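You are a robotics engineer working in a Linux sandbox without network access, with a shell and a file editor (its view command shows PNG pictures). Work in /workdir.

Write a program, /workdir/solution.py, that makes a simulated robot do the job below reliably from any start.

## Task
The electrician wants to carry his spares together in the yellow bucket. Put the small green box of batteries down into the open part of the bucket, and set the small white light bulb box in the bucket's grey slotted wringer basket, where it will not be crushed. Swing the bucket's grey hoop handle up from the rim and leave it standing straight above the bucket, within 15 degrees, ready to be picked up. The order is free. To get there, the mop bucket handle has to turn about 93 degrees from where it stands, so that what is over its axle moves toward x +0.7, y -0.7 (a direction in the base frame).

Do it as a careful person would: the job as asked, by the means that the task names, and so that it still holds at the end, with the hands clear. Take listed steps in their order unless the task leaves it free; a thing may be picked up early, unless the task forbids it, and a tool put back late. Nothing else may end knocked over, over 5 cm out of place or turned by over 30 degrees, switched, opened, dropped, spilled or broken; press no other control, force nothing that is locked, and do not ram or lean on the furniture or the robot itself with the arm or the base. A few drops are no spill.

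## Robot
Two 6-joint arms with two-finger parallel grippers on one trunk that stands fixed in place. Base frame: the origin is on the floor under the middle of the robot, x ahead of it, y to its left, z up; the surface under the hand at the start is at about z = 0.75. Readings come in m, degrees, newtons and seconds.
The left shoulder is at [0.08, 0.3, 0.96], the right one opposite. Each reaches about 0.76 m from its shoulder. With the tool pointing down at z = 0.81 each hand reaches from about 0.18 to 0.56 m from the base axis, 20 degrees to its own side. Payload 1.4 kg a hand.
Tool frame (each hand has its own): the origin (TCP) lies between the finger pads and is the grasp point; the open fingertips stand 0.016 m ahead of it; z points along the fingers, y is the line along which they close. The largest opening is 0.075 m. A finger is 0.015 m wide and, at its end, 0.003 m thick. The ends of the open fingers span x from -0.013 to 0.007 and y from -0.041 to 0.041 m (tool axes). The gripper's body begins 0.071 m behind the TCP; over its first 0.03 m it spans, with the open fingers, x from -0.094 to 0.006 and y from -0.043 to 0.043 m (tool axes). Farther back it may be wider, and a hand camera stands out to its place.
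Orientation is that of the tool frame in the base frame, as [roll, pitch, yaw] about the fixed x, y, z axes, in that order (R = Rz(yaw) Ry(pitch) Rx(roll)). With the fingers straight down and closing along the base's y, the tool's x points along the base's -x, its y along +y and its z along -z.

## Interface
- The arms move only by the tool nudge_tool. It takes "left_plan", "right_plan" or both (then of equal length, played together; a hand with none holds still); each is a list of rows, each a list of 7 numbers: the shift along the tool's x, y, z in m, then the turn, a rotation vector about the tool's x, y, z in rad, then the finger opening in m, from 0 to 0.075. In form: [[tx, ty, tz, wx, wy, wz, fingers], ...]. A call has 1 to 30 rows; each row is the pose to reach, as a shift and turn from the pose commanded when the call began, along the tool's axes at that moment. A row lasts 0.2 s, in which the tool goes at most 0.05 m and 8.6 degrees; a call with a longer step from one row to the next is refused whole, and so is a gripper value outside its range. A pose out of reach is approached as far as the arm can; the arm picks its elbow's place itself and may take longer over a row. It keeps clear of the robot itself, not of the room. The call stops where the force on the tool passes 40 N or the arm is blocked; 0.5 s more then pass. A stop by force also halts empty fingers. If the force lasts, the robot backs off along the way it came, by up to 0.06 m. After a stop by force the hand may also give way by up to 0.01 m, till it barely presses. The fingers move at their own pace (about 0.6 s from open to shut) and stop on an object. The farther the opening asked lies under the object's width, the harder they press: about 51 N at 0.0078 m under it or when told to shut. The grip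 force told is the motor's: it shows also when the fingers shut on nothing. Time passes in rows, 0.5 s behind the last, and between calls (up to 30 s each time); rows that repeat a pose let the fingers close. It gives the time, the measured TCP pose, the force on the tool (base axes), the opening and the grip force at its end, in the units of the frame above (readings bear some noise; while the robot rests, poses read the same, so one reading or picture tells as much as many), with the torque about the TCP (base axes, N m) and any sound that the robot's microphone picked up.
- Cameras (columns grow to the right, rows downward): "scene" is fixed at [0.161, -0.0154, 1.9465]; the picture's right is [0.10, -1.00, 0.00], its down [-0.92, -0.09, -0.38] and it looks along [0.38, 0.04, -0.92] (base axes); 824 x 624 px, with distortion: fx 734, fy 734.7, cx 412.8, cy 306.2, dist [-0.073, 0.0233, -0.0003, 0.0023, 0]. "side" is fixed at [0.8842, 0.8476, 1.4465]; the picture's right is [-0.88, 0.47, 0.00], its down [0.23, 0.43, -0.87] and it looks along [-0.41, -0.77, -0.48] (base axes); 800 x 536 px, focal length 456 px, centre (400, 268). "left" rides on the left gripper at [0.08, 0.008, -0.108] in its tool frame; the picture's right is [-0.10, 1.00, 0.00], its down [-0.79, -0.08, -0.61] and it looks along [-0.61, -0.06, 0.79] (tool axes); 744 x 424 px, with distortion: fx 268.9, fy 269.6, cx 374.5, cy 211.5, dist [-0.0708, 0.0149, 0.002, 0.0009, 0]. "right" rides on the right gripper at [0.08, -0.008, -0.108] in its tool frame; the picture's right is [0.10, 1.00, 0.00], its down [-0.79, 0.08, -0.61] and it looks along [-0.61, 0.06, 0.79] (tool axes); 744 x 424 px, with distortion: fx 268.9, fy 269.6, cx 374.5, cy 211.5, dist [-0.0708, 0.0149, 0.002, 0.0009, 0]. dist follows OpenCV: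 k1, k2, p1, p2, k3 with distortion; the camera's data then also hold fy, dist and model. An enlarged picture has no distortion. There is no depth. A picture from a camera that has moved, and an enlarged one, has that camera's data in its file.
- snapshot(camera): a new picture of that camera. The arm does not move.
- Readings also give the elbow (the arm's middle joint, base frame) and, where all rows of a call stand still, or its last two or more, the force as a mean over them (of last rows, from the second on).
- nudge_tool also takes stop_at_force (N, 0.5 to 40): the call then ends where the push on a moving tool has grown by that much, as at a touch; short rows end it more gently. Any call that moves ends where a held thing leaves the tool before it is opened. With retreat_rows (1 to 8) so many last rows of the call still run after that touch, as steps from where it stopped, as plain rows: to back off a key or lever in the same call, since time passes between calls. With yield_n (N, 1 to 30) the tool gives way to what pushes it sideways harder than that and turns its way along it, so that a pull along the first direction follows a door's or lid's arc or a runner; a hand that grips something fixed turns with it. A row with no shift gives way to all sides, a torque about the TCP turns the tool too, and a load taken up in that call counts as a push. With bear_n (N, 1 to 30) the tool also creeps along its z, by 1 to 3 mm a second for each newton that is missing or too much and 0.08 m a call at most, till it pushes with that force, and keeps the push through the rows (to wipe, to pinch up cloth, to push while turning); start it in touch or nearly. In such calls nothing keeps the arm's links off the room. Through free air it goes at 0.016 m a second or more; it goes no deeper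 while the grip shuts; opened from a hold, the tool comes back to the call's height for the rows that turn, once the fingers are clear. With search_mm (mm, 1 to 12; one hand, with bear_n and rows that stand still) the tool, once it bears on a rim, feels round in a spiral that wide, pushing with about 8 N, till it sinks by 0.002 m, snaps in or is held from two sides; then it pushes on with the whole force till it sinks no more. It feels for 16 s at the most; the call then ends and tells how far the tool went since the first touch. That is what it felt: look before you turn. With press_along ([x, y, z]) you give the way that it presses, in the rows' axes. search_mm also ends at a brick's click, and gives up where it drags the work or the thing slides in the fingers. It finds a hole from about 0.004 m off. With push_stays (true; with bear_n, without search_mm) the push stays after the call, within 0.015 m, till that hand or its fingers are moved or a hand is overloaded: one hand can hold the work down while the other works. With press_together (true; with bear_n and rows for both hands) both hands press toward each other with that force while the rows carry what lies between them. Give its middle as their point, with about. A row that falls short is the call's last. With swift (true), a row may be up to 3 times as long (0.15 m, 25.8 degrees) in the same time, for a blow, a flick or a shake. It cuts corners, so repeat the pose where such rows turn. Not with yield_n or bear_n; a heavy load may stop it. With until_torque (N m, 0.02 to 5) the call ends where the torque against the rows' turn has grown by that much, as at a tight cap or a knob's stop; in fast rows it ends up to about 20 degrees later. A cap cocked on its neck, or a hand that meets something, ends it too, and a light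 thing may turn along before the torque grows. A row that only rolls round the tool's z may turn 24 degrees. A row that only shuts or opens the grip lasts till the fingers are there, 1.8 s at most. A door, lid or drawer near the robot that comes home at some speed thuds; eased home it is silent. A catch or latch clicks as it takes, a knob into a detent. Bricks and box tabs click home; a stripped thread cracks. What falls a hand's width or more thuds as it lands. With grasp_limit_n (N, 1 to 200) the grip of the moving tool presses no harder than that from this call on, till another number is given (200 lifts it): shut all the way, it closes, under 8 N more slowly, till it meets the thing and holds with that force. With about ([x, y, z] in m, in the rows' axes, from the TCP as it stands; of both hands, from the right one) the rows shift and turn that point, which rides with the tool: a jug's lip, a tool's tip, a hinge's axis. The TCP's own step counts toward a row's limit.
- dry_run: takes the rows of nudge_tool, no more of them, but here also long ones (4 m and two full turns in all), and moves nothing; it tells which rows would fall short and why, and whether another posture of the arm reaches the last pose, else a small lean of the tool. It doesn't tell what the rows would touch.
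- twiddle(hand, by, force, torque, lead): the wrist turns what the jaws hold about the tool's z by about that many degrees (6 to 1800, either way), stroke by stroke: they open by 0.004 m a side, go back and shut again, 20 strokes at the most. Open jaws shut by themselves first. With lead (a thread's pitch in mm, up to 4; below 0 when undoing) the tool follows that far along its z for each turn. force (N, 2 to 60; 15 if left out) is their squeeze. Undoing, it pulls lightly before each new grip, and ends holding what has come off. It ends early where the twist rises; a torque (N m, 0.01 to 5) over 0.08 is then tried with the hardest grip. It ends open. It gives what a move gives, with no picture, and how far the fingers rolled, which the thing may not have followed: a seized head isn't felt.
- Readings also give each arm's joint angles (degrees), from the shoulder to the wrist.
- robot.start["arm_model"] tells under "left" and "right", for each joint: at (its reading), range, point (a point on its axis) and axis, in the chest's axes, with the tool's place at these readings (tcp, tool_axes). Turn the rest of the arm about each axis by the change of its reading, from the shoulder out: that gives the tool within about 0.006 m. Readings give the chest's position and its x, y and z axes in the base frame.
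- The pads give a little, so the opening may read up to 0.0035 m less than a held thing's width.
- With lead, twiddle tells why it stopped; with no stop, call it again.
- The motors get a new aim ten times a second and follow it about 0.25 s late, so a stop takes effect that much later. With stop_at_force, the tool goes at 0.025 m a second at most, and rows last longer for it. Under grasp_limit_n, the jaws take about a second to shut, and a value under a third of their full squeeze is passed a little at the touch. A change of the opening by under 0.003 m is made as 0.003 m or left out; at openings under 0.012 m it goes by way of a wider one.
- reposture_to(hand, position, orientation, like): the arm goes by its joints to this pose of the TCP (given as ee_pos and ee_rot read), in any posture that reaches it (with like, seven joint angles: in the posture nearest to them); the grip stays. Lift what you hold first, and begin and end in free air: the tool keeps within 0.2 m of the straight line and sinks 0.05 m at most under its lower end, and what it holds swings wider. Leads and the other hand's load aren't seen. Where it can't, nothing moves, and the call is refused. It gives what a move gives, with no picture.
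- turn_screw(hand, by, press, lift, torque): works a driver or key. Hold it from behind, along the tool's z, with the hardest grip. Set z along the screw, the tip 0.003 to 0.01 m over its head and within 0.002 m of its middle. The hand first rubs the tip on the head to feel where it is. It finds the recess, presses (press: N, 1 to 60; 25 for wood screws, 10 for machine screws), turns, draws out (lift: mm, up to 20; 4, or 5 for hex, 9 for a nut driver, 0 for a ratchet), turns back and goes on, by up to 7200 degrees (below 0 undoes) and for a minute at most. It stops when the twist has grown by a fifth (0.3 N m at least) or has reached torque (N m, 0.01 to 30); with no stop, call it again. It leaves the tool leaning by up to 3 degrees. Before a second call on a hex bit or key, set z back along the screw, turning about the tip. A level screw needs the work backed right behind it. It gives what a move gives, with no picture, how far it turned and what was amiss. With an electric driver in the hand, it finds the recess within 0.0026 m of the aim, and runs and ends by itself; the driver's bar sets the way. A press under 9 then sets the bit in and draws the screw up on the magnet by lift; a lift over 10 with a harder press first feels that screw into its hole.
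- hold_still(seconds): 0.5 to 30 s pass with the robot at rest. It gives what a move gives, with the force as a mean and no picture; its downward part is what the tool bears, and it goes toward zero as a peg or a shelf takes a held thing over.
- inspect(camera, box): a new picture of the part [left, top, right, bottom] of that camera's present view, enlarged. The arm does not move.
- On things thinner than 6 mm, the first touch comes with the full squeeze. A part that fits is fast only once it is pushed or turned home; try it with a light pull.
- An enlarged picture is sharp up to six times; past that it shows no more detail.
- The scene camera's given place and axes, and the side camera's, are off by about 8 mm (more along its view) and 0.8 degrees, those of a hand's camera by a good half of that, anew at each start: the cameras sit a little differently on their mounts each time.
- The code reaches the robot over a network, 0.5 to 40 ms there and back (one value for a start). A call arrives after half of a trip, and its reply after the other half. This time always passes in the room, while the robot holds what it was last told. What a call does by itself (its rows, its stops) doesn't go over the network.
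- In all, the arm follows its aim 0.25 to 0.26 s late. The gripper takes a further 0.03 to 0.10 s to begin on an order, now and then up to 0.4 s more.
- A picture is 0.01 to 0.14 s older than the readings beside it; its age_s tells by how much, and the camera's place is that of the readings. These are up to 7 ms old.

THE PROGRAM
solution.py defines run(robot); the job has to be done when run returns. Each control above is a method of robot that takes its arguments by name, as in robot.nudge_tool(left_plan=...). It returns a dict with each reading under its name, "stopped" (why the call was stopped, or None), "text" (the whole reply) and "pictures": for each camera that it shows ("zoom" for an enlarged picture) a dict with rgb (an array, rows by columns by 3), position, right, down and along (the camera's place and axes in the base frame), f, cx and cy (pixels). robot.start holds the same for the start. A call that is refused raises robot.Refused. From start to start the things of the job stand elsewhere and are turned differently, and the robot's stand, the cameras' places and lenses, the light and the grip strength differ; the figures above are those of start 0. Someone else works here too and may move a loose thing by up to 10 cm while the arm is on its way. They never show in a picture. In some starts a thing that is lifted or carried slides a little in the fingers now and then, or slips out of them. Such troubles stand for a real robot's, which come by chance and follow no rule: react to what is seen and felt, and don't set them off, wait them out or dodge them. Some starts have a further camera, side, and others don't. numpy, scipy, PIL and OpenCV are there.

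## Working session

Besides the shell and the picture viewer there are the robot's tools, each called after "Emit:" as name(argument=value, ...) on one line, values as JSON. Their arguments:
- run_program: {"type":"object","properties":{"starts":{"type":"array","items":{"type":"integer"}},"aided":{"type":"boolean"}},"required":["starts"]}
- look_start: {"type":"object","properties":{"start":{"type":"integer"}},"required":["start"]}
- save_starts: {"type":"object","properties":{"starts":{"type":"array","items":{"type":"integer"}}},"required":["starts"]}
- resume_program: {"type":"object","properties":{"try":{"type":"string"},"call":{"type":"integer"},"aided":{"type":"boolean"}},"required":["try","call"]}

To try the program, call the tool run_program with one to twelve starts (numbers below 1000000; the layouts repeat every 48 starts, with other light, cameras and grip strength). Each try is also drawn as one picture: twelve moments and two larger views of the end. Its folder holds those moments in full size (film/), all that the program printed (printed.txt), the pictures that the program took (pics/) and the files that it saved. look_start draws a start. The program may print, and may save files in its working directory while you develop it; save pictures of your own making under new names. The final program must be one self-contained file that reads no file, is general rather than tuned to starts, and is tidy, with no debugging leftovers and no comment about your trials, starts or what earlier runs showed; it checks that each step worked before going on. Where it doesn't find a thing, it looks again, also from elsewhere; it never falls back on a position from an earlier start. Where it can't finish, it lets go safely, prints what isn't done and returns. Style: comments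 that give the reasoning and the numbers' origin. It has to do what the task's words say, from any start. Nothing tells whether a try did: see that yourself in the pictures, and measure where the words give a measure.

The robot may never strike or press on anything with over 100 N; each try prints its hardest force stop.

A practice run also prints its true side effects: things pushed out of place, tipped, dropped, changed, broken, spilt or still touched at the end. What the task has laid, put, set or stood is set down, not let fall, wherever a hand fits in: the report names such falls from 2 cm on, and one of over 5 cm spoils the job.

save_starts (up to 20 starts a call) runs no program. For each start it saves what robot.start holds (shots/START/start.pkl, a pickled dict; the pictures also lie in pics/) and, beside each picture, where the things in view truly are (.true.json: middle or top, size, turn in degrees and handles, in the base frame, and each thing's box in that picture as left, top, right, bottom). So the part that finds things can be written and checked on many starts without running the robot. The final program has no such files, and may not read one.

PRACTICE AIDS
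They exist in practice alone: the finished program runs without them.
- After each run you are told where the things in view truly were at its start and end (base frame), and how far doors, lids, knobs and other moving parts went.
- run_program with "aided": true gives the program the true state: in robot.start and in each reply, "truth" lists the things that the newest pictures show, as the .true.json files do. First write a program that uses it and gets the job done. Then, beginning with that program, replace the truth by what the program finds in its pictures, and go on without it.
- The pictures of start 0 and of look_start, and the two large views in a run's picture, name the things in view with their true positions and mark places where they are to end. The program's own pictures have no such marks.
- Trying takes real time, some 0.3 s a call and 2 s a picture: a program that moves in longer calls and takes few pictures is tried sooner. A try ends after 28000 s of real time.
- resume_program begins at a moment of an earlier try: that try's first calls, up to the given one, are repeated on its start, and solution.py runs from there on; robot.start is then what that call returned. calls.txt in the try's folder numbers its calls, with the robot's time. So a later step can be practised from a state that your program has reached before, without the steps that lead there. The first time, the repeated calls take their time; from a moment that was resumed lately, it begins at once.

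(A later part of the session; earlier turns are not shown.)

```bash
cd /workdir/dev; cat src/f_plan.py
```

```text
# ---------------------------------------------------------------- planning

OVER_ALL = 1.17  # at this height of the TCP, a box in the hand passes over the basket's rim, the highest thing about


def blend(count, fine):
    """The matrix that interpolates count rows to a path with fine steps from each to the next."""
    at = np.linspace(0, count - 1, (count - 1) * fine + 1)
    return (1 - np.abs(at[:, None] - np.arange(count))).clip(0)


def optimised(guess, cost, fine=1, stiffness=0.0):
    """The rows of joints near guess for which the cost along their path, and its length, are least.

    cost gives one value for each pose of the path, whatever the other poses are.
    """
    scale = np.array([1.0, 1.5, 3, 3, 2, 4])  # degrees that move the hand about alike
    probes = np.vstack([np.zeros(6), 0.01 * np.diag(scale)])[:, None]
    between = blend(len(guess), fine)

    def value_and_slope(flat):
        x = flat.reshape(-1, 6)
        values = cost(between @ x * scale + probes) / fine
        strides = np.diff(x, axis=0)
        pull = np.diff(np.pad(strides, ((1, 1), (0, 0))), axis=0)
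        slope = between.T @ (values[1:] - values[0]).T / 0.01 - 2 * stiffness * pull
        return values[0].sum() + stiffness * (strides ** 2).sum(), slope.ravel()

    # Ten degrees of the elbow's range and four of the others' stay free for sag and friction.
    low, high = (LOW + [4, 4, 10, 4, 4, 4]) / scale, (HIGH - 4) / scale
    start = np.clip(guess / scale, low, high)
    bounds = np.stack([np.maximum(start - 9, low).ravel(), np.minimum(start + 9, high).ravel()], 1)
    found = minimize(value_and_slope, start.ravel(), jac=True, method="L-BFGS-B", bounds=bounds, options={"maxiter": 80})
    return found.x.reshape(-1, 6) * scale


def least(lengths):
    """The minimum, rounded off over a millimetre so that it has a slope everywhere."""
    lowest = lengths.min(-1)
    return lowest - 0.001 * np.log(np.exp((lowest[..., None] - lengths) / 0.001).sum(-1))


class Berth:
    """A place in the bucket's frame for the middle of a box's lower end, on a floor.

    The box may be off by give (x, y) and lean by lean degrees at little cost. The fingers open by slack to let go.
    """

    def __init__(self, spot, give, lean, slack, inside):
        self.spot, self.give, self.lean, self.slack, self.inside = np.array(spot), give, lean, slack, inside


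# The middle of the basket's floor.
IN_BASKET = Berth((BASKET, 0, BASKET_FLOOR), give=(0.01, 0.01), lean=0, slack=0.016, inside=False)
# The middle of the open part, as near as the hand gets. The battery box comes down on its end, and from
# a lean of 37 degrees on it would topple.
IN_OPEN_PART = Berth((0.09, 0, BUCKET_FLOOR), give=(0.01, 0.025), lean=24, slack=0.007, inside=True)


def descent(arm, berth, guess):
    """A path of joints near the tool poses guess that lowers the arm's box to a berth, and its least clearance.

    Arm and box keep as far from the bucket as they can.
    """
    side, scene, load = arm.side, arm.scene, arm.box.surface(arm.load)
    hand, into = np.vstack([hand_points(side, arm.width + berth.slack), load]), inverse(scene.bucket)
    heights = np.linspace(1.07, berth.spot[2], 5 * len(guess) - 4)
    upward = (guess[-1] @ arm.load)[2, :3]
    k = np.abs(upward).argmax()

    def cost(q):
        points = apply(into, body(q, side, hand))
        gap, lowest = least(bucket_gap(points, scene.hoop, berth.inside)), least(points[..., -len(load):, 2])
        total = ((0.03 - gap).clip(0) / 0.008) ** 3 + ((lowest - heights) / 0.004) ** 2
        end = into @ forward(q[..., -1, :], side) @ arm.load
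        foot = end[..., :2, 3] - np.sign(upward[k]) * arm.box.size[k] / 2 * end[..., :2, k]
        askew = (np.linalg.norm(end[..., :2, k], axis=-1) - np.sin(np.radians(berth.lean))).clip(0)
        total[..., -1] += 5 * ((((foot - berth.spot[:2]) / berth.give) ** 2).sum(-1) + (askew / 0.07) ** 2)
        return total

    path = optimised(nearest(scene.bucket @ guess, side), cost, fine=5, stiffness=0.1)
    points = apply(into, body(blend(len(path), 10) @ path, side, hand))
    return path, bucket_gap(points, scene.hoop, berth.inside).min()


def nearest(tools, side):
    """The joints that come nearest to each of the tool poses, with 0.1 m of the hand's axes counted in."""
    return optimised(np.array([joints_for(tool, side) for tool in tools]),
                     lambda q: (((forward(q, side) - tools)[..., :3, :] * [10, 10, 10, 100]) ** 2).sum((-1, -2)))


def above(q, side):
    """Joints that hold the tool high over its place at q, drawn in and leaned no more than its reach asks."""
    tool = forward(q, side)
    out = turn("z", heading(tool[:3, 3] - shoulder(side)))
    options = []
    for back, lean in product((0.02, 0.06, 0.1, 0.14, 0.18), range(0, 61, 10)):
        place = shift(*tool[:2, 3], OVER_ALL) @ out @ shift(x=-back) @ turn("y", -lean) @ inverse(out)
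        raised = joints_for(place @ pose(rotation=tool[:3, :3]), side)
        options.append((100 * back + lean / 3 + 5 * max(0, 10 - leeway(raised)), raised))
    return cheapest(options)


def clear(q, side, hand, scene, gap):
    """Whether the arm keeps off the table and the robot, and by gap off the bucket, at all the rows of joints q."""
    points = body(q, side, hand)
    return (points[..., 2].min() > TABLE + 0.005 and own_gap(points, side).min() > 0.012
            and bucket_gap(apply(inverse(scene.bucket), points), scene.hoop).min() > gap)


def drawn_back(tool, up, back):
    return shift(z=up) @ tool @ shift(z=-back)


def first_feasible(options, side, scene, opening, gap=0.012):
    """Of the options (cost, tool poses), the cheapest poses that the arm reaches and that are clear; or None."""
    hand = hand_points(side, opening)
    for _, tools in sorted(options, key=lambda option: option[0]):
        q = np.array([joints_for(tool, side) for tool in tools])
        if leeway(q).min() > 5 and clear(q, side, hand, scene, gap):
            return tools
    return None


def view_of_box(at, side, scene):
    """A tool pose from which the hand's camera sees a box at pose at, beyond the fingertips; or None."""
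    middle = at[:3, 3]
    options = [(abs(aside) + abs(tilt - 45) + 300 * far,
                [pointing(middle, heading(middle - shoulder(side)) + aside, tilt) @ shift(z=-far)])
               for aside, tilt, far in product((0, -20, 20, -40, 40), range(5, 66, 10), (0.15, 0.25, 0.35, 0.45))]
    return (first_feasible(options, side, scene, OPEN, gap=0.03) or [None])[0]


def view_of_bucket(side, scene, aside, roll):
    """A tool pose from which the hand's camera looks into the bucket from about 0.35 m; or None."""
    middle = apply(scene.bucket, (0, 0, 1.0))
    options = [(tilt, [pointing(middle, heading(middle - shoulder(side)) + aside, tilt, roll) @ shift(0.017, 0, -0.238)])
               for tilt in range(40, 71, 5)]
    return (first_feasible(options, side, scene, OPEN) or [None])[0]


def grasp_of_box(box, at, side, scene, gap=0.012, firm=True):
    """Tool poses (before, around) to take a box at pose at by its near upper end; or None.

    The fingers square up a box that they take a little askew. If the hold need not be firm enough to carry
    it, they may come in as far askew as their opening lets them, and catch just the end's farther corner.
    """
    upright = np.abs(at[2, :3]).argmax()
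    radial = heading(at[:3, 3] - shoulder(side))
    holds, most = (box.holds, 15) if firm else ([*box.holds, (0.005, 0.018), (0.005, 0.004)], 48)
    options = []
    for (across, along), sign in product(permutations({0, 1, 2} - {upright}), (1, -1)):
        way, width = heading(sign * at[:3, along]), box.size[across]
        end = standing((*at[:2, 3], way)) @ shift(-box.size[along] / 2, 0, at[2, 3] + box.size[upright] / 2)
        for (rank, (inset, depth)), skew in product(enumerate(holds), range(-most, most + 1, 3)):
            # The fingertips stand 0.018 m beyond the TCP: they pass that corner by bite, and enclose span of the box.
            sin, cos = np.sin(np.radians(abs(skew))), np.cos(np.radians(skew))
            bite = inset + 0.018 - width / 2 * sin
            span, aside = (width + bite * sin) / cos, abs(wrap(way + skew - radial))
            if bite < 0.008 or span > OPEN - 0.007 or aside > 100:
                continue
            place = apply(end @ turn("z", skew), (inset, np.sign(skew) * (width * cos - span) / 2, -depth))
            for tilt in box.tilts:
                tool = pointing(place, way + skew, tilt)
                cost = abs(tilt - box.tilt) / 8 + (skew / 10) ** 2 + 2 * rank + aside / 30
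                # Close to the shoulder there is no room behind the hand, so it comes from above.
                options += [(cost, [drawn_back(tool, 0.015, 0.07), tool]), (cost + 0.3, [drawn_back(tool, 0.06, 0.01), tool])]
    return first_feasible(options, side, scene, OPEN, gap)


def twist_of_box(box, at, side, scene):
    """Tool poses that catch a box at pose at and turn it on the table, its length toward the shoulder; or None.

    A box near the end of the arm's reach is also drawn nearer: by little and partly toward
    the bucket, since the table's edge may be close.
    """
    grasp = grasp_of_box(box, at, side, scene, firm=False)
    if grasp is None:
        return None
    middle = at[:3, 3]
    out, from_bucket = ((middle - place) * [1, 1, 0] for place in (shoulder(side), scene.bucket[:3, 3]))
    nearer = -unit(unit(out) + unit(from_bucket)) * np.clip(np.linalg.norm(out) - 0.705, 0, 0.03)
    aside = wrap(heading(grasp[1][:3, 2]) - heading(out))
    options = [(-share, grasp + [pose(middle + t * nearer) @ turn("z", -t * aside) @ pose(-middle) @ grasp[1]
                                 for t in np.linspace(0, share, 6)[1:]]) for share in (1.0, 0.7)]
    return first_feasible(options, side, scene, OPEN)


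def squared_up(at, tool):
    """The pose in the tool frame of a box that stood at pose at, once the shutting fingers have squared it up."""
    load = inverse(tool) @ at
    across = load[:3, np.abs(load[1, :3]).argmax()]
    load = nudged(np.r_[0, 0, 0, np.cross(across * np.sign(across[1]), (0, 1, 0))]) @ load
    load[1, 3] = 0
    return load


def standing_on_table(box, load, spot, side, scene):
    """The tool pose that stands a box, held at pose load, level on the table at spot, as the hand took it."""
    # Of the box's axes in the plane of the fingers, the one that points most nearly up with the tool at its usual tilt.
    up = pointing((0, 0, 0), 0, box.tilt)[2, :3] @ load[:3, :3]
    upright = np.abs(up).argmax()
    x, _, z = load[:3, upright] * np.sign(up[upright])
    tilt, radial = np.degrees(np.arctan2(-x, -z)), heading(spot - shoulder(side))
    options = []
    for aside, flatter in product((-10, -5, 0), range(-20, 21, 2)):
        tool = pointing((0, 0, 0), radial + side * aside, tilt + flatter)
        points = box.surface(tool @ load)
        tool = shift(*(spot[:2] - (tool @ load)[:2, 3]), TABLE - points[:, 2].min()) @ tool
        options.append((abs(flatter) + aside / 10, [tool]))
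    return (first_feasible(options, side, scene, OPEN) or cheapest(options))[0]


def turning_push(box, at, side, scene):
    """Tool poses (view, before, way) that push a crosswise box at pose at round toward the line of reach; or None.

    The shut fingers push on the box's nearer end, from its middle on and drifting toward its near corner,
    where they have the most leverage. A model of a box that slides on its four corners gave this arc
    as one that turns it by 10 degrees less, with little regard to friction or to 0.01 m of error.
    """
    upright = np.abs(at[2, :3]).argmax()
    across, along = sorted({0, 1, 2} - {upright}, key=lambda k: box.size[k])
    radial = heading(at[:3, 3] - shoulder(side))
    askew = wrap(heading(at[:3, along]) - radial, 180)
    if abs(askew) < 45:
        return None
    sense = -np.sign(askew)
    frame, pivot = standing((*at[:2, 3], radial + askew)), shift(0.03, 0.06 * sense)
    touch = np.array([-box.size[along] / 2, -sense * (box.size[across] / 2 - 0.018), at[2, 3] + 0.006])
    turns = turn("z", sense * np.linspace(0, np.clip(abs(askew) - 35, 25, 45), 5))
    tips = [apply(frame, touch + [-0.016, 0, 0]), *apply(frame @ pivot @ turns @ inverse(pivot), touch[None])[:, 0]]
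    options = []
    # Rolled on its side, the hand can lie flat and reach far. Turned into the push, it touches with the fingertip only.
    for tilt, aside in product(range(40, 81, 5), range(0, 29, 4)):
        tools = [pointing(tip, radial - sense * aside, tilt, -90 * sense) @ shift(-0.006, 0, -0.016) for tip in tips]
        options.append((abs(tilt - 60) / 5 - aside, [drawn_back(tools[3], 0.03, 0.05), drawn_back(tools[0], 0.01, 0.04), *tools]))
    return first_feasible(options, side, scene, 0.0)


# The way down the open part, for the left arm and a bucket turned to it: the TCP in the bucket's frame, and
# azimuth, tilt and roll of the tool. It was found by maximising the clearance between the models above: the
# gripper's plate passes between basket and wall, then the hand turns in under the basket. It is refined in each run.
WAY_DOWN = np.array([pointing(row[:3], *row[3:]) for row in (
    (0.121, -0.005, 1.138, 222, 41, -47), (0.124, -0.003, 1.115, 222, 37, -48), (0.122, 0.000, 1.090, 220, 33, -50),
    (0.115, 0.004, 1.066, 216, 29, -54), (0.107, 0.009, 1.041, 211, 26, -60), (0.100, 0.016, 1.015, 204, 23, -67),
    (0.078, 0.036, 0.990, 190, 22, -79), (0.073, 0.046, 0.963, 173, 23, -96), (0.058, 0.049, 0.933, 160, 27, -113),
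    (0.048, 0.057, 0.904, 144, 27, -152), (0.041, 0.059, 0.873, 138, 25, -167), (0.037, 0.055, 0.848, 137, 23, -170),
    (0.038, 0.040, 0.830, 145, 18, -161))])
OVER_LIP = (0.03, 0.025)  # so far up and back from a pinch of the lip, the fingertips are 0.02 m clear of it
PIVOT = -0.037  # x in the bucket's frame of the point about which it turns when it is dragged sideways by its open end


def working_place(place):
    """The place to which the bucket is swung so that the left arm can reach down its open part.

    That way is widest with the bucket's x 140 degrees from the line of reach, and at most 0.575 m away.
    """
    pivot, middle = apply(standing(place), (PIVOT, 0, 0))[:2], place[:2]
    for _ in range(4):
        yaw = heading(middle - shoulder(1)[:2]) + 140
        ahead = turn("z", yaw)[:2, 0]
        far = np.linalg.norm(pivot - PIVOT * ahead - shoulder(1)[:2])
        middle = pivot + (np.clip(1.2 * (far - 0.575), 0, 0.05) - PIVOT) * ahead
    return np.r_[middle, place[2] + wrap(yaw - place[2])]


def turned_to_left_arm(place):
    """Whether the way down the open part is still about 6 mm wide with the bucket at this place."""
    reach = place[:2] - shoulder(1)[:2]
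    return abs(wrap(place[2] - heading(reach) - 141)) < 7 and np.linalg.norm(reach) < 0.625


def at_place(place, goal, distance, angle):
    return np.linalg.norm((place - goal)[:2]) < distance and abs(wrap(place[2] - goal[2])) < angle


def swing_route(start, goal):
    """Poses of the bucket from one place to another. It slides mostly while it is turned out, with room ahead."""
    first, last = (apply(standing(place), (PIVOT, 0, 0)) for place in (start, goal))
    turned = goal[2] - start[2]
    return np.array([pose(first + (last - first) * (t ** 3 if turned > 0 else 1 - (1 - t) ** 3))
                     @ turn("z", start[2] + t * turned) @ shift(x=-PIVOT) for t in np.linspace(0, 1, 9)])


def lip_pinch(route, side, hoop):
    """The tool pose in the bucket's frame that pinches the lip of the open end all along a route; or None."""
    options = []
    for normal, tilt in product(range(0, 41, 3), range(50, 79, 3)):
        # The fingers lie along the lip where it faces that way, and reach 0.012 m down its sides.
        a, b = LIP[:2] - 0.0035
        t = np.arctan(b / a * np.tan(np.radians(normal)))
        pinch = pointing((a * np.cos(t), b * np.sin(t), LIP[2] + 0.002), normal - 90, tilt)
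        tools = np.concatenate([route @ pinch, drawn_back(route[[0, -1]] @ pinch, *OVER_LIP)])
        free = leeway(np.array([joints_for(tool, side) for tool in tools])).min()
        if free > 2 and bucket_gap(apply(pinch, hand_points(side, None)), hoop).min() > 0.008:
            options.append((3 * max(0, 12 - free) + abs(normal - 15) / 5 + abs(tilt - 60) / 2, pinch))
    return cheapest(options)


def along_hoop(scene, side, first, last, radius, opening=0.0):
    """Tool poses that lead the lower fingertip round the hoop's axle, at radius, from one angle to another.

    The fingers lie over and under the hoop's top, and point at the axle as far as the arm's reach lets them.
    """
    angles = np.linspace(first, last, int(abs(first - last) / 8) + 2)
    tops = [apply(hoop_frame(angle), (0, radius, 0)) for angle in angles]
    options = [(steepest, [scene.bucket @ pointing(top, -90, np.clip(angle, steepest, 88), -90) @ shift(0, -opening / 2, -0.016)
                           for top, angle in zip(tops, angles)]) for steepest in range(60, 89, 4)]
    return cheapest((cost + 5 * max(0, 12 - min(leeway(joints_for(tool, side)) for tool in tools)), tools)
                    for cost, tools in options)
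```

```bash
cd /workdir/dev; cat src/g_scene.py
```

```text
# ---------------------------------------------------------------- what the robot knows

class Trouble(Exception):
    """A step has not come out as it should."""


class Scene:
    """One Gaussian belief about each arm's joint offsets, the scene camera's error and the bucket's place.

    The hands lie degrees from where they are read because each joint's zero is off. Every picture of
    the bucket tells of these offsets too, so after a few views a hand finds it within 2 mm or so.
    """
    PARTS = {"left": slice(0, 6), "right": slice(6, 12), "scene": slice(12, 18), "bucket": slice(18, 21)}
    # What the offsets do not explain of a camera's pose: 1.5 mm and 0.3 degrees, anew in each picture.
    VIEW_NOISE = np.diag([0.0015] * 3 + [0.005] * 3) ** 2

    def __init__(self):
        joints = [0.6, 0.6, 0.6, 2, 2, 2]  # degrees: some mm at the shoulder, and the task's 2 to 6 at the hand
        camera = [0.004, 0.004, 0.009, 0.007, 0.007, 0.007]  # the task's 8 mm and 0.8 degrees, shared among the axes
        self.mean, self.cov = np.zeros(21), np.diag(joints + joints + camera + [1, 1, 180]) ** 2
        self.hoop = HOOP_AT_REST

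    def __getitem__(self, part):
        return self.mean[self.PARTS[part]].copy()

    @property
    def bucket(self):
        return standing(self["bucket"])

    def loosen(self, part, spread):
        self.cov[self.PARTS[part], self.PARTS[part]] += np.diag(spread) ** 2

    def expect_bucket(self, place, spread):
        k = self.PARTS["bucket"]
        self.mean[k], self.cov[k], self.cov[:, k] = place, 0, 0
        self.loosen("bucket", spread)

    def with_bucket_at(self, place):
        other = Scene()
        other.mean[self.PARTS["bucket"]] = place
        return other

    def fixed_picture(self, data):
        told = told_pose(data)
        return Picture(data, lambda x: told @ nudged(x[self.PARTS["scene"]]), fixed=True)

    def camera(self, picture):
        return picture.camera(self.mean)

    def measure_bucket(self, picture):
        """Learns from a picture of the bucket, and tells whether it shows the bucket about as believed."""
        def view_of(x):
            return inverse(picture.camera(x) @ nudged(x[-6:])) @ standing(x[self.PARTS["bucket"]])

        # A true fit has 0.6 to 0.9 of its outline on edges, and a little less in a hand's poorest views.
        share, mean, cov = fit(bucket_shape(self.hoop), picture, view_of, np.r_[self.mean, np.zeros(6)],
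                               block_diag(self.cov, self.VIEW_NOISE), wanted=0.6)
        if share < (0.55 if picture.fixed else 0.45):
            return False
        self.mean, self.cov = mean[:-6], cov[:-6, :-6]
        return True

    def hide_bucket(self, picture):
        faces, _ = bucket_shape(self.hoop).draw(picture, inverse(self.camera(picture)) @ self.bucket)
        picture.hidden[faces >= 0] = 1
        return picture


# ---------------------------------------------------------------- an arm

NO_FORCE = np.zeros(3)
PARKED = np.array([-25.0, -10, 90, 50, 90, 0])  # high, and turned out of the scene camera's view of the table


def strides(path, side):
    """The length of each step of a path of joints. 170 degrees of the tool, or 300 of a joint, count as a metre."""
    tools = forward(path, side)
    cosine = ((tools[1:, :3, :3] * tools[:-1, :3, :3]).sum((1, 2)) - 1) / 2
    return np.maximum.reduce([np.linalg.norm(np.diff(tools[:, :3, 3], axis=0), axis=1),
                              np.degrees(np.arccos(cosine.clip(-1, 1))) / 170, np.abs(np.diff(path, axis=0)).max(1) / 300])


def paced(path, side, pace):
    """Rows along a path of joints at pace m a row. Three rows to start and to stop keep the soft joints from swinging."""
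    fine = blend(len(path), 20) @ path
    along = np.r_[0, strides(fine, side).cumsum()]
    rows = np.arange(int(along[-1] / pace) + 4) + 0.5
    speed = np.minimum(3, np.minimum(rows, rows[::-1]))
    return np.stack([np.interp(speed.cumsum() / speed.sum() * along[-1], along, q) for q in fine.T], 1)


class Arm:
    """Moves one arm by its true joints, making up for its offsets, its friction and its sag."""
    # Both are measured from how far the joints stay behind their aims: moving freely, and bearing a known weight.
    FRICTION = np.array([0.23, 0.0, 0.42, 0.4, 0.38, 0.32])  # degrees
    LOAD_FRICTION = np.array([0, 1.75, 0, 0, 0, 0])  # degrees more for each m by which the wrist stands out
    SOFTNESS = np.array([0.3, 0.3, 0.85, 3.3, 3.3, 3.3])  # degrees for each N m

    def __init__(self, robot, name, scene):
        self.robot, self.name, self.scene, self.side = robot, name, scene, 1 if name == "left" else -1
        self.mount = calibrated_mount(Picture(robot.start["pictures"][name]), self.side)
        self.opening = OPEN
        self.widths = None  # the range of openings in which the fingers hold what they have gripped
        self.box, self.load = None, None  # the box in the hand, and its pose in the tool frame
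        self.force = self.exerted = NO_FORCE  # what the tool is to exert in the next move, and did in the last
        self.way_in = []  # joints by which the hand came into a narrow place, and by which it has to leave
        self.take(robot.start)
        self.aim, self.lead = self.read, np.zeros(6)
        self.adrift = False  # after a stop the robot sets its own aim, which is then only roughly known

    def take(self, reply):
        rotation = Rotation.from_euler("xyz", reply[f"{self.name}_ee_rot"], degrees=True).as_matrix()
        self.read = joints_for(pose(reply[f"{self.name}_ee_pos"], rotation), self.side)
        self.width = reply[f"{self.name}_grip_width"]

    @property
    def joints(self):
        return self.read + self.scene[self.name]

    @property
    def tool(self):
        return forward(self.joints, self.side)

    @property
    def hand(self):
        """Points on the hand and on the box in it, in the tool frame."""
        return np.vstack([hand_points(self.side, self.width)] + ([self.box.surface(self.load)] if self.box else []))

    def look(self):
        """A picture from the hand. It also shows how a held box lies in the fingers now."""
        data = self.robot.snapshot(camera=self.name)["pictures"][self.name]
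        read, part = self.read, Scene.PARTS[self.name]
        picture = Picture(data, lambda x: forward(read + x[part], self.side) @ self.mount)
        hide_hand(picture, self.mount, self.width)
        if self.box:
            self.load = self.box.in_hand(picture, self.mount, self.load)
            picture.hide(self.box.surface(inverse(self.mount) @ self.load, 0.002))
        return picture

    def send(self, aims, **options):
        """Plays rows of joint aims; raises Trouble if the arm is stopped or loses what it holds."""
        path = np.vstack([self.aim, aims])
        # A row may be 0.05 m and 8.6 degrees, and a call may have 30 rows.
        aims = np.vstack([np.linspace(a, b, int(far / 0.047) + 2)[1:]
                          for a, b, far in zip(path, path[1:], strides(path, self.side))])
        for part in np.split(aims, range(30, len(aims), 30)):
            back = inverse(forward(self.aim, self.side))
            rows = [[*map(float, step_of(back @ tool)), float(self.opening)] for tool in forward(part, self.side)]
            reply = self.robot.nudge_tool(**{f"{self.name}_plan": rows}, **options)
            self.take(reply)
            self.aim, short = part[-1], "out of reach" in reply["text"]
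            if reply["stopped"] or short:
                self.aim, self.lead, self.exerted, self.adrift = self.read, np.zeros(6), NO_FORCE, True
            if self.widths and not self.widths[0] < self.width < self.widths[1]:
                self.widths, self.box, self.force = None, None, NO_FORCE
                raise Trouble(f"the {self.name} hand lost its hold")
            if reply["stopped"] or short:
                raise Trouble(f"the {self.name} arm was stopped: {reply['stopped'] or 'out of reach'}")

    def follow(self, path, pace, free=True):
        """Moves along a path of joints at pace m a row.

        The aims lead each joint by its friction, and by as much as it yields to the force on the tool.
        After a move through free air, the height that is missing corrects the force that bears the hand up.
        """
        rows, aims, before = paced(np.vstack([self.joints, path]), self.side, pace), [], self.joints
        for k, q in enumerate(rows):
            out = np.hypot(*(links(q, self.side)[1][:3, 3] - shoulder(self.side))[:2])
            friction = self.FRICTION + self.LOAD_FRICTION * max(out, 0.2)
            self.lead = np.clip(self.lead + 8 * (q - before), -friction, friction)
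            places = forward(np.vstack([q, q + np.degrees(1e-4) * np.eye(6)]), self.side)[:, :3, 3]
            force = self.exerted + (self.force - self.exerted) * min(1, (k + 1) / 4)
            torques = (places[1:] - places[0]) / 1e-4 @ force
            aims.append(within_range(q - self.scene[self.name] + self.lead + self.SOFTNESS * torques))
            before = q
        self.exerted = self.force
        self.send(aims)
        if free:
            # The hand sinks by up to 8 mm for each N, so this makes up for about half of what is missing.
            self.force = self.force + 70 * np.clip(places[0, 2] - self.tool[2, 3], -0.008, 0.008) * UP

    def line(self, *targets, pace=0.02, free=True):
        """Moves the tool straight to each of the poses in turn."""
        path, start = [], self.tool
        for target in targets:
            count, step = int(apart(start, target)[0] / 0.02) + 1, step_of(inverse(start) @ target)
            path += [joints_for(start @ nudged(step * (k + 1) / count), self.side) for k in range(count)]
            start = target
        self.follow(path, pace, free)

    def reach(self, target, within=0.004, pace=0.02):
        """Moves straight to a pose and trims what is left; tells by how much it is off in the end."""
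        for _ in range(3):
            self.line(target, pace=pace)
            off = apart(self.tool, target)[0]
            if off < within or off > 0.015:  # so far off, the hand has met something
                break
        return off

    def back_off(self, steps):
        self.follow(self.way_in[::-1][:steps], 0.02, free=False)
        del self.way_in[-steps:]

    def withdraw(self):
        """Leaves a narrow place by the way it came."""
        while self.way_in:
            self.back_off(5)

    def travel(self, tool):
        """Goes to a pose of the tool: directly if that is near and clear, else above all that stands on the table."""
        self.withdraw()
        ends = [self.joints, joints_for(tool, self.side)]
        direct = apart(self.tool, tool)[0] < 0.2 and clear(np.linspace(*ends, 12), self.side, self.hand, self.scene, 0.012)
        over = [above(q, self.side) for q in ends if not direct and forward(q, self.side)[2, 3] < OVER_ALL - 0.04]
        self.follow(over + ends[1:], 0.035 if self.box else 0.044)
        if self.adrift:
            self.restate_aim()

    def restate_aim(self):
        """Tells the robot its aim outright, as rows can only tell changes of it. The hand has to be in free air."""
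        aim, self.adrift = forward(self.aim, self.side), False
        angles = Rotation.from_matrix(aim[:3, :3]).as_euler("xyz", degrees=True)
        self.take(self.robot.reposture_to(hand=self.name, position=aim[:3, 3].tolist(), orientation=angles.tolist(),
                                          like=np.insert(self.aim, 2, 0).tolist()))

    def park(self):
        if np.abs(self.joints - PARKED).max() > 8:
            self.travel(forward(PARKED, self.side))

    def relax(self):
        """Aims at where the arm is, so that it does not spring away when it lets go of what has held it back."""
        self.lead = np.zeros(6)
        for _ in range(3):
            if np.abs(self.aim - self.read).max() > 1:
                self.send(np.linspace(self.aim, within_range(self.read), 4)[1:])

    def grip(self, force, narrowest, widest):
        """Shuts the fingers, and tells whether they hold a thing of the right width."""
        self.opening = 0.0
        self.send([self.aim], grasp_limit_n=force)
        if self.width >= widest:  # the gripper may start late, and still be on its way
            self.send([self.aim] * 3)
        self.widths = (narrowest, widest) if narrowest < self.width < widest else None
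        return self.widths is not None

    def open(self, opening):
        self.widths, self.box, self.force = None, None, NO_FORCE
        if opening != self.opening:
            self.opening = min(opening, OPEN)
            self.send([self.aim])

    def let_go(self, opening, up, back):
        """Opens the fingers and draws them back. If that is cut short, the next travel begins with it."""
        self.way_in = [joints_for(drawn_back(self.tool, up, back), self.side)]
        self.open(opening)
        self.withdraw()

    def set_down(self, tool, opening):
        """Lets go of the box where it is believed to touch down: after aiming 6 mm lower, with its weight given up."""
        self.force = NO_FORCE
        self.line(shift(z=-0.006) @ tool, pace=0.005, free=False)
        self.open(opening)
```

```bash
cd /workdir/dev; cat src/h_job.py; cat tail.py
```

```text
# ---------------------------------------------------------------- the job

FORK = 0.025  # an opening at which the hoop's band lies loosely between the fingers


class Job:
    """The steps of the job. Each may be begun again after a Trouble, from whatever state that has left."""

    def __init__(self, robot):
        self.robot, self.scene = robot, Scene()
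        self.left, self.right = self.arms = [Arm(robot, name, self.scene) for name in ("left", "right")]
        self.home = None  # the bucket's place before it was swung
        self.seen = {}  # each box's pose when it was last seen on the table
        self.hoop_radius = 0.1455  # of the fingertips on the lying hoop: midway between the lip and the band's edge

    # ------------------------------------------------------------ looking

    def overview(self):
        """A picture from the scene camera, with the arms marked as covering it."""
        picture = self.scene.fixed_picture(self.robot.snapshot(camera="scene")["pictures"]["scene"])
        for arm in self.arms:
            picture.hide(apply(inverse(self.scene.camera(picture)), body(arm.joints, arm.side, arm.hand)))
        return picture

    def pictures_from_above(self):
        """Yields pictures of the table: from the scene camera with the arms out of its way, then from the hands."""
        for arm in self.arms:
            arm.park()
        yield self.overview()
        for arm in self.arms:
            for swing in (0, 35):
                arm.travel(forward(np.array([swing, 0, 70, 65, 90, 0]), arm.side))
                yield arm.look()
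            arm.park()

    def find_bucket(self):
        """Finds the bucket wherever it stands, and returns the picture that shows it."""
        scene = self.scene
        for picture in self.pictures_from_above():
            believed, guess = scene["bucket"], bucket_guess(picture, scene.camera(picture))
            guess[2] = believed[2] + wrap(guess[2] - believed[2])
            for place in (guess, believed):
                scene.expect_bucket(place, (0.02, 0.02, 12))
                if scene.measure_bucket(picture):
                    return picture
        raise Trouble("the bucket is not to be seen")

    def glance(self, arm):
        """Measures the bucket from a hand, and tells whether it showed as believed.

        The joints' offsets change a little with posture and load, so the newest view is given more weight.
        """
        self.scene.loosen(arm.name, (0.08, 0.1, 0.1, 0.2, 0.2, 0.2))
        self.scene.loosen("bucket", (0.001, 0.001, 0.3))
        return self.scene.measure_bucket(arm.look())

    def confirm_bucket(self, arm):
        if not self.glance(arm):
            raise Trouble("the bucket is not where it was")

    def calibrate(self):
        """Shows each hand the bucket in postures that differ enough to tell its joints' offsets apart."""
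        self.find_bucket()
        for arm, views in ((self.left, ((20, 0), (0, 0), (-22, -60))), (self.right, ((0, 0), (22, 60)))):
            for aside, roll in views:
                view = view_of_bucket(arm.side, self.scene, aside, roll)
                if view is not None:
                    arm.travel(view)
                    self.confirm_bucket(arm)
            arm.park()

    def sighting(self, box, arm, picture, least=LIKE):
        """The pose at which a picture best shows the box on the table in the arm's reach, or None."""
        camera = self.scene.camera(self.scene.hide_bucket(picture))
        found = box.candidates(picture, camera, shoulder(arm.side), 0.85)
        if picture.fixed:
            found = self.enlarged(box, picture, [at[:3, 3] for _, at in found])
        return cheapest((-likeness, at) for likeness, at in found if likeness > least)

    def sightings(self, box, arm):
        """Yields poses at which the box seems to stand, looking again and from elsewhere for each."""
        for picture in self.pictures_from_above():
            at = self.sighting(box, arm, picture)
            if at is not None:
                yield at

    def enlarged(self, box, picture, places):
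        """The box's likeliest poses in enlarged parts of the scene camera's picture, round four places at most."""
        found = []
        for _ in range(4):
            if not places or any(likeness > SURE for likeness, _ in found):
                break
            middle = picture.project(apply(inverse(self.scene.camera(picture)), places[0]))
            low = np.clip(middle - [80, 60], 0, np.array(picture.size[::-1]) - [161, 121]).astype(int)
            reply = self.robot.inspect(camera="scene", box=[int(v) for v in (*low, *(low + [160, 120]))])
            zoom = self.scene.fixed_picture(reply["pictures"]["zoom"])
            found += box.candidates(zoom, self.scene.camera(zoom), places[0], 0.03)
            places = [place for place in places if np.linalg.norm(place - places[0]) > 0.03]
        return found

    def see_box(self, box, arm, believed):
        picture = self.scene.hide_bucket(arm.look())
        return box.close_up(picture, self.scene.camera(picture), believed)

    def find_box(self, box, arm):
        """The box's pose as the arm's camera sees it from near by: where it was seen last, or else anywhere."""
        arm.open(OPEN)
        last = [self.seen.pop(box)] if box in self.seen else []
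        for guess in chain(last, islice(self.sightings(box, arm), 1), self.sightings(box, arm)):
            view = view_of_box(guess, arm.side, self.scene)
            if view is not None:
                arm.travel(view)
                at = self.see_box(box, arm, guess)
                if at is not None:
                    self.seen[box] = at
                    return at
        raise Trouble(f"the {box.name} is not to be seen on the table")

    # ------------------------------------------------------------ the boxes

    def handle(self, box, arm, at, lift=True):
        """Lifts the box off the table if it can and may, or else turns it so that it can be taken."""
        def plan(at):
            ways = [(self.lift, grasp_of_box)] * lift + [(self.twist, twist_of_box), (self.push, turning_push)]
            inward = unit((shoulder(arm.side) - at[:3, 3]) * [1, 1, 0])
            # How far the box is may be judged 0.012 m too high, so it is not given up before that has been tried.
            for nearer, (act, planner) in product((0, 0.006, 0.012), ways):
                tools = planner(box, pose(nearer * inward) @ at, arm.side, self.scene)
                if tools is not None:
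                    return act, tools
            raise Trouble(f"the {box.name} is out of reach")

        arm.travel(plan(at)[1][0])
        before, at = at, self.see_box(box, arm, at)
        if at is None or apart(before, at)[0] > 0.02:
            return  # it has been moved meanwhile
        act, tools = plan(at)
        arm.reach(tools[0])
        arm.way_in = [arm.joints]
        act(box, arm, at, tools[1:])

    def lift(self, box, arm, at, tools):
        width = box.size[np.abs(tools[0][:3, 1] @ at[:3, :3]).argmax()]
        if arm.reach(tools[0], within=0.006, pace=0.012) < 0.012 and arm.grip(box.force, width - 0.008, width + 0.005):
            arm.box, arm.load, arm.force, arm.way_in = box, squared_up(at, arm.tool), box.weight * UP, []
            arm.line(drawn_back(arm.tool, 0.05, 0.01), pace=0.01)
        else:
            arm.let_go(OPEN, 0.03, 0.04)

    def twist(self, box, arm, at, tools):
        if (arm.reach(tools[0], within=0.006, pace=0.012) < 0.012
                and arm.grip(0.6 * box.force, box.size.min() - 0.008, OPEN - 0.005)):
            arm.line(*tools[1:], pace=0.012, free=False)
        arm.let_go(OPEN, 0.03, 0.04)

    def push(self, box, arm, at, tools):
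        arm.open(0.0)
        arm.line(*tools[:2], pace=0.015)
        # Pushed off its middle, the box slides at about a third of its weight.
        arm.force = box.weight / 3 * unit((tools[-1] - tools[1])[:3, 3])
        arm.line(*tools[2:], pace=0.006, free=False)
        arm.let_go(0.0, 0.04, 0.04)

    def pick(self, box, arm):
        for _ in range(6):
            self.handle(box, arm, self.find_box(box, arm))
            if arm.box:
                return
        raise Trouble(f"the {box.name} could not be taken")

    def put_back(self, arm):
        """Stands the held box where it was taken, lying along the arm's reach, and lets go."""
        arm.look()
        tool = standing_on_table(arm.box, arm.load, self.seen[arm.box][:3, 3], arm.side, self.scene)
        arm.travel(shift(z=0.03) @ tool)
        arm.reach(shift(z=0.008) @ tool, pace=0.01)
        arm.set_down(tool, OPEN)
        arm.line(drawn_back(arm.tool, 0.015, 0.07))

    def line_up_battery(self):
        """Sees to it that the battery box can be taken also when the bucket has been swung toward it."""
        swung = self.scene.with_bucket_at(working_place(self.scene["bucket"]))
        for _ in range(5):
            at = self.find_box(BATTERY, self.left)
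            if grasp_of_box(BATTERY, at, self.left.side, swung, gap=0.03):  # the swing ends 0.02 m off at the most
                return
            self.handle(BATTERY, self.left, at, lift=False)

    def lower(self, arm, berth, guess):
        """Sets the held box down in the bucket by a way near the tool poses guess, and withdraws."""
        scene, box = self.scene, arm.box
        arm.travel(forward(nearest(scene.bucket @ guess[:1], arm.side)[0], arm.side))
        self.confirm_bucket(arm)
        path, clearance = descent(arm, berth, guess)
        if clearance < -0.003:  # the soft arm gives way by so much at 1 N or so
            raise Trouble(f"there is no room to lower the {box.name}")
        way = inverse(scene.bucket) @ forward(path, arm.side)
        for k, leg in enumerate(np.split(way, range(3, len(way), 2))):
            if k in (1, 2):  # while the camera still sees the rim
                self.glance(arm)
            tools = scene.bucket @ leg
            joints = [joints_for(tool, arm.side) for tool in tools]
            arm.follow(joints, 0.014)
            if apart(arm.tool, tools[-1])[0] > 0.005:
                arm.line(tools[-1])
            height = box.surface(arm.tool @ arm.load)[:, 2].min() - berth.spot[2]
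            if apart(arm.tool, tools[-1])[0] > 0.012 and height > 0.015:
                raise Trouble(f"the hand is held up {height:.3f} m over the floor")
            arm.way_in += joints
        at = box.settled(tools[-1] @ arm.load)
        arm.set_down(tools[-1], arm.width + berth.slack)
        arm.back_off(4)
        picture = arm.look()
        seen = box.close_up(picture, scene.camera(picture), at, berth.spot[2])
        arm.withdraw()
        if seen is None:  # in the bucket's shade it may not show, so the table has the last word
            if self.sighting(box, arm, next(self.pictures_from_above()), SURE) is not None:
                raise Trouble(f"the {box.name} is on the table, not in the bucket")

    def stow_bulb(self):
        arm = self.right
        if not arm.box:
            self.pick(BULB, arm)
        radial = heading(apply(self.scene.bucket, IN_BASKET.spot) - shoulder(arm.side)) - self.scene["bucket"][2]
        self.lower(arm, IN_BASKET, np.array([pointing((BASKET, 0, z), radial, BULB.tilt) for z in np.linspace(1.15, 0.99, 7)]))

    def stow_battery(self):
        arm = self.left
        self.right.park()
        if not turned_to_left_arm(self.scene["bucket"]):
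            if arm.box:
                self.put_back(arm)
            self.line_up_battery()
            self.home = self.scene["bucket"] if self.home is None else self.home
            self.swing(working_place(self.scene["bucket"]), turned_to_left_arm)
        if not arm.box:
            self.pick(BATTERY, arm)
        self.lower(arm, IN_OPEN_PART, WAY_DOWN)

    # ------------------------------------------------------------ the bucket

    def swing(self, goal, good):
        """Drags the bucket by the lip of its open end toward the place goal, until good(its place)."""
        arm, scene = self.left, self.scene
        for _ in range(3):
            if good(scene["bucket"]):
                return
            pinch = lip_pinch(swing_route(scene["bucket"], goal), arm.side, scene.hoop)
            if pinch is None:
                raise Trouble("the bucket's lip is out of reach")
            arm.open(0.055)
            arm.travel(drawn_back(scene.bucket @ pinch, 0.04, 0.04))
            self.confirm_bucket(arm)
            arm.reach(drawn_back(scene.bucket @ pinch, *OVER_LIP))
            try:
                if arm.reach(scene.bucket @ pinch, pace=0.012) < 0.01 and arm.grip(200, 0.007, 0.022):
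                    self.drag(pinch, goal)
            finally:
                arm.relax()
                arm.let_go(0.055, 0.04, 0.025)
            scene.loosen("bucket", (0.01, 0.01, 4))
            if not scene.measure_bucket(self.overview()):
                self.find_bucket()
        if not good(scene["bucket"]):
            raise Trouble("the bucket does not follow the hand")

    def drag(self, pinch, goal):
        """Leads the pinched lip along the route, then beyond its end by what the bucket is seen to trail."""
        arm, scene, aim = self.left, self.scene, goal
        arm.line(*(swing_route(scene["bucket"], goal)[1:] @ pinch), pace=0.014, free=False)
        for left in (2, 1, 0):
            led = arm.tool @ inverse(pinch) @ shift(z=LIP[2])
            scene.expect_bucket((*led[:2, 3], goal[2] + wrap(heading(led[:3, 0]) - goal[2])), (0.02, 0.02, 8))
            if not left or not scene.measure_bucket(self.overview()) or at_place(scene["bucket"], goal, 0.01, 3):
                break
            aim = aim + np.clip(goal - scene["bucket"], (-0.025, -0.025, -8), (0.025, 0.025, 8))
            arm.line(standing(aim) @ pinch, pace=0.01, free=False)

    def swing_back(self):
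        # The task lets things end 0.05 m and 30 degrees from where they stood: half of that will do.
        if self.home is not None:
            self.swing(self.home, lambda place: at_place(place, self.home, 0.025, 10))

    # ------------------------------------------------------------ the hoop

    def survey(self):
        """Finds the bucket anew, and the angle of its hoop."""
        picture = self.find_bucket()
        angle = hoop_angle(picture, inverse(self.scene.camera(picture)) @ self.scene.bucket)
        self.scene.hoop = HOOP_AT_REST if angle > 65 else angle

    def lift_hoop(self):
        """Lifts the lying hoop by a third of its way, and leaves it resting on the lower fingertip."""
        arm, scene = self.left, self.scene

        def arc(first, last):
            return along_hoop(scene, arm.side, first, last, self.hoop_radius)

        arm.open(0.04)
        arm.travel(arc(HOOP_AT_REST, 80)[0] @ shift(z=-0.06))
        self.confirm_bucket(arm)
        arm.reach(arc(HOOP_AT_REST, 80)[0] @ shift(z=-0.02))
        self.glance(arm)
        arm.way_in = [arm.joints]
        arm.reach(arc(HOOP_AT_REST, 80)[0], within=0.0025, pace=0.008)
        # The band lies under the lip and stands out by 0.012 m only, so the fingertips take just its edge.
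        if not arm.grip(15, 0.003, 0.02):
            self.hoop_radius -= 0.003
            arm.open(0.04)
            raise Trouble("the fingertips missed the hoop")
        arm.line(*arc(HOOP_AT_REST, 80), pace=0.008, free=False)
        if apart(arm.tool, arc(80, 80)[0])[0] > 0.02:
            arm.line(arc(HOOP_AT_REST, 80)[0], pace=0.008, free=False)
            self.hoop_radius += 0.003
            arm.open(0.04)
            raise Trouble("the upper finger is caught under the lip")
        arm.way_in = []
        arm.line(*arc(80, 58), pace=0.01, free=False)
        arm.open(FORK)

    def push_hoop(self):
        """Pushes the hoop upright with one fingertip: a hold on the band would twist it and drag the bucket."""
        arm, scene = self.left, self.scene

        def arc(first):
            # The fingertip meets the middle of the band. It stops 3 degrees short, which is the band's own thickness.
            return along_hoop(scene, arm.side, first, 3, HOOP[1] - 0.001, FORK)

        if scene.hoop > 65:
            self.lift_hoop()
            first = 62
        else:
            first = scene.hoop + 10
            arm.open(FORK)
            arm.travel(arc(first)[0] @ shift(z=-0.05))
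        arm.line(*arc(first), pace=0.008, free=False)
        scene.hoop = 0
        arm.open(2 * FORK)  # this frees the band also if the fingertip has slipped under it
        arm.line(scene.bucket @ shift(0, 0.07, -0.01) @ inverse(scene.bucket) @ arm.tool, pace=0.012)

    def raise_hoop(self):
        # The task allows 15 degrees, and the scene camera tells the angle within 3.
        if self.scene.hoop > 10:
            self.push_hoop()
            self.survey()
        if abs(self.scene.hoop) > 10:
            raise Trouble(f"the hoop stands {self.scene.hoop:.0f} degrees from upright")

    # ------------------------------------------------------------ the whole

    def attempt(self, what, step, tries):
        """Tries a step until it works, and tells whether it did. The hands are empty afterwards."""
        for k in range(tries):
            try:
                if k:
                    self.survey()
                step()
                return True
            except (Trouble, self.robot.Refused) as trouble:
                print(f"Trouble with {what}: {trouble}.")
        for arm in self.arms:
            if arm.box:
                try:
                    self.put_back(arm)
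                except (Trouble, self.robot.Refused):
                    arm.open(OPEN)
        print(f"Not done: {what}.")
        return False

    def park(self):
        for arm in self.arms:
            arm.park()


def run(robot):
    job = Job(robot)
    if not job.attempt("finding the bucket, and so the whole job", job.calibrate, 3):
        return
    # The hoop comes last, since it stands in the way of the hands once it is up.
    done = [job.attempt("setting the bulb box in the basket", job.stow_bulb, 4),
            job.attempt("putting the battery box in the bucket", job.stow_battery, 5),
            job.attempt("turning the bucket back", job.swing_back, 2),
            job.attempt("raising the hoop", job.raise_hoop, 4),
            job.attempt("taking the hands away", job.park, 2)]
    if all(done):
        print("Done: both boxes are in the bucket and its hoop stands upright.")


# ================================================================ practice only: logging
import faulthandler, sys, time, pickle, functools
faulthandler.dump_traceback_later(LIMIT, exit=True, file=sys.__stderr__)
np.set_printoptions(suppress=True, linewidth=250, precision=4)
_L = dict(t=0.0, n=0, depth=0, truth={}, log=[], job=None, share=0, t0=time.time())
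_print, _file = print, []
def _p(*a):
    if not _file: _file.append(open('trace.txt', 'w'))
    _print('%6.1f #%-3d' % (_L['t'], _L['n']) + ' ' * _L['depth'], *a, flush=True, file=_file[0])
def print(*a): _p('PRINT', *a); _print('%.0f s:' % _L['t'], *a, flush=True)
def _truth(r):
    for x in r.get('truth') or []:
        if not ('top' in x and x['name'] == 'mop bucket'): _L['truth'][x['name']] = x
class _Proxy:
    def __init__(s, robot): s.r, s.start, s.Refused = robot, robot.start, robot.Refused; _truth(robot.start)
    def __getattr__(s, name):
        def call(**k):
            r = getattr(s.r, name)(**k); _L['n'] += 1; _L['t'] = r.get('t', _L['t']); _L['truth'] = _L['truth'] if name == 'nudge_tool' else {}; _truth(r); _L['last'] = r
            j = _L['job']
            _L['log'].append(dict(n=_L['n'], name=name, args=k, reply={a: b for a, b in r.items() if a != 'pictures'}, pics={a: {c: d for c, d in b.items() if c != 'rgb'} for a, b in (r.get('pictures') or {}).items()},
                             mean=j and j.scene.mean.copy(), cov=j and j.scene.cov.copy(), hoop=j and j.scene.hoop, arms=j and {a.name: dict(read=a.read, aim=a.aim, lead=a.lead, width=a.width, mount=a.mount, load=a.load, box=a.box and a.box.name) for a in j.arms}))
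            extra = [l for l in r.get('text', '').split('\n') if l and not l.startswith(('t:', 'left_', 'right_', 'chest', 'truth', 'left joints', 'right joints'))] if name == 'nudge_tool' else []
            if extra: _p('   !!', ' | '.join(extra)[:300])
            return r
        return call
def _at(at): return None if at is None else '%s yaw %.1f up %s' % (at[:3, 3], heading(at[:3, 0]), at[2, :3].round(2))
def _tb(box):
    t = _L['truth'].get(box.name); return t and (t['centre'], t['yaw'], t['tilt'])
def _wrap(cls, name, before=None, after=None):
    f = getattr(cls, name)
    @functools.wraps(f)
    def g(*a, **k):
        if before: _p(name, before(*a, **k)); _L['depth'] += 1
        try: r = f(*a, **k)
        finally:
            if before: _L['depth'] -= 1
        if after: _p(name, after(r, *a, **k))
        return r
    setattr(cls, name, g)
def _err(arm, T):
    r = _L['last']; return '%s err %s %.1fdeg sag %s q %s F %s w %.4f' % (arm.name[0], ((arm.tool - T)[:3, 3] * 1e3).round(1), apart(arm.tool, T)[1], ((forward(arm.aim, arm.side) - forward(arm.read, arm.side))[:3, 3] * 1e3).round(), arm.joints.round(), r.get(arm.name + '_wrist_force'), arm.width) + ' f %s' % arm.force.round(1)
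_fit = fit
def fit(*a, **k):
    r = _fit(*a, **k); _L['share'] = r[0]; return r
_descent, _hoop_angle = descent, hoop_angle
def descent(*a):
    r = _descent(*a); A = a[0]; _p('descent clearance %.4f' % r[1], 'end', _at(inverse(A.scene.bucket) @ forward(r[0][-1], A.side) @ A.load)); return r
def hoop_angle(*a):
    r = _hoop_angle(*a); _p('HOOP seen', r, 'true', (_L['truth'].get('mop bucket handle') or {}).get('now')); return r
for _n in 'calibrate find_bucket pick put_back line_up_battery lower stow_bulb stow_battery swing_back raise_hoop lift_hoop'.split(): _wrap(Job, _n, lambda *a, **k: '')
_wrap(Job, 'swing', lambda s, goal, good: '%s -> %s' % (s.scene['bucket'], goal))
_wrap(Job, 'drag', lambda s, pinch, goal: _at(pinch))
_wrap(Job, 'handle', lambda s, b, a, at, **k: b.name, lambda r, s, b, a, at, **k: 'load %s' % (_at(a.load) if a.box else ''))
for _n in ('lift', 'twist', 'push'): _wrap(Job, _n, lambda s, b, a, at, tools: 'R %.3f askew %.0f tool %s az %.0f tilt %.0f' % (np.linalg.norm((at[:3, 3] - shoulder(a.side))[:2]), wrap(heading(at[:3, 0]) - heading(at[:3, 3] - shoulder(a.side)), 180), tools[0][:3, 3], heading(tools[0][:3, 2]), np.degrees(np.arccos(-tools[0][2, 2]))))
_wrap(Job, 'enlarged', None, lambda r, s, b, p, at: '%d: %s true %s' % (len(at), [(round(float(l), 2), x[:3, 3].round(3).tolist()) for l, x in sorted(r, key=lambda i: -i[0])[:3]], _tb(b)))
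_wrap(Box, 'close_up', None, lambda r, s, p, c, b, *a: '%s like %.2f believed %s like %.2f true %s' % (_at(r), -1 if r is None else s.likeness(p, (inverse(c) @ r)[None], 2.0)[0], b[:3, 3], s.likeness(p, (inverse(c) @ b)[None], 2.0)[0], _tb(s)))
_wrap(Job, 'push_hoop', lambda s: '')
_wrap(Job, 'attempt', lambda s, w, *a: w, lambda r, s, w, *a: '%s %s cpu %.0f' % (w, r, time.process_time()))
_wrap(Box, 'in_hand', None, lambda r, s, p, m, b: 'step %s like %.2f true %s' % (step_of(r @ inverse(b)), s.likeness(p, (inverse(m) @ r)[None], 2.0)[0], _tb(s)))
def _tk():
    t = _L['truth'].get('mop bucket'); return t and (t['centre'][:2], wrap(t['yaw'] + 180), t['tilt'], (_L['truth'].get('mop bucket handle') or {}).get('now'))
_wrap(Scene, 'measure_bucket', None, lambda r, s, p: '%s %.2f %s true %s L %s R %s' % (r, _L['share'], s['bucket'], _tk(), s['left'].round(1), s['right'].round(1)))
_wrap(Arm, 'follow', None, lambda r, s, path, *a, **k: _err(s, forward(path[-1], s.side)))
_wrap(Arm, 'relax', None, lambda r, s, *a: _err(s, forward(s.aim + s.scene[s.name], s.side)))
_wrap(Arm, 'grip', None, lambda r, s, *a: '%s %s w %.4f' % (a, r, s.width))
_wrap(Arm, 'open', None, lambda r, s, w: '%.3f' % w)
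_init, _run = Job.__init__, run
def _i(s, robot): _init(s, robot); _L['job'] = s
Job.__init__ = _i
def run(robot):
    try: _run(_Proxy(robot))
    finally:
        pickle.dump(_L['log'], open('log.pkl', 'wb')); print('real time %.0f s, cpu %.0f s' % (time.time() - _L['t0'], time.process_time())); faulthandler.cancel_dump_traceback_later()
```

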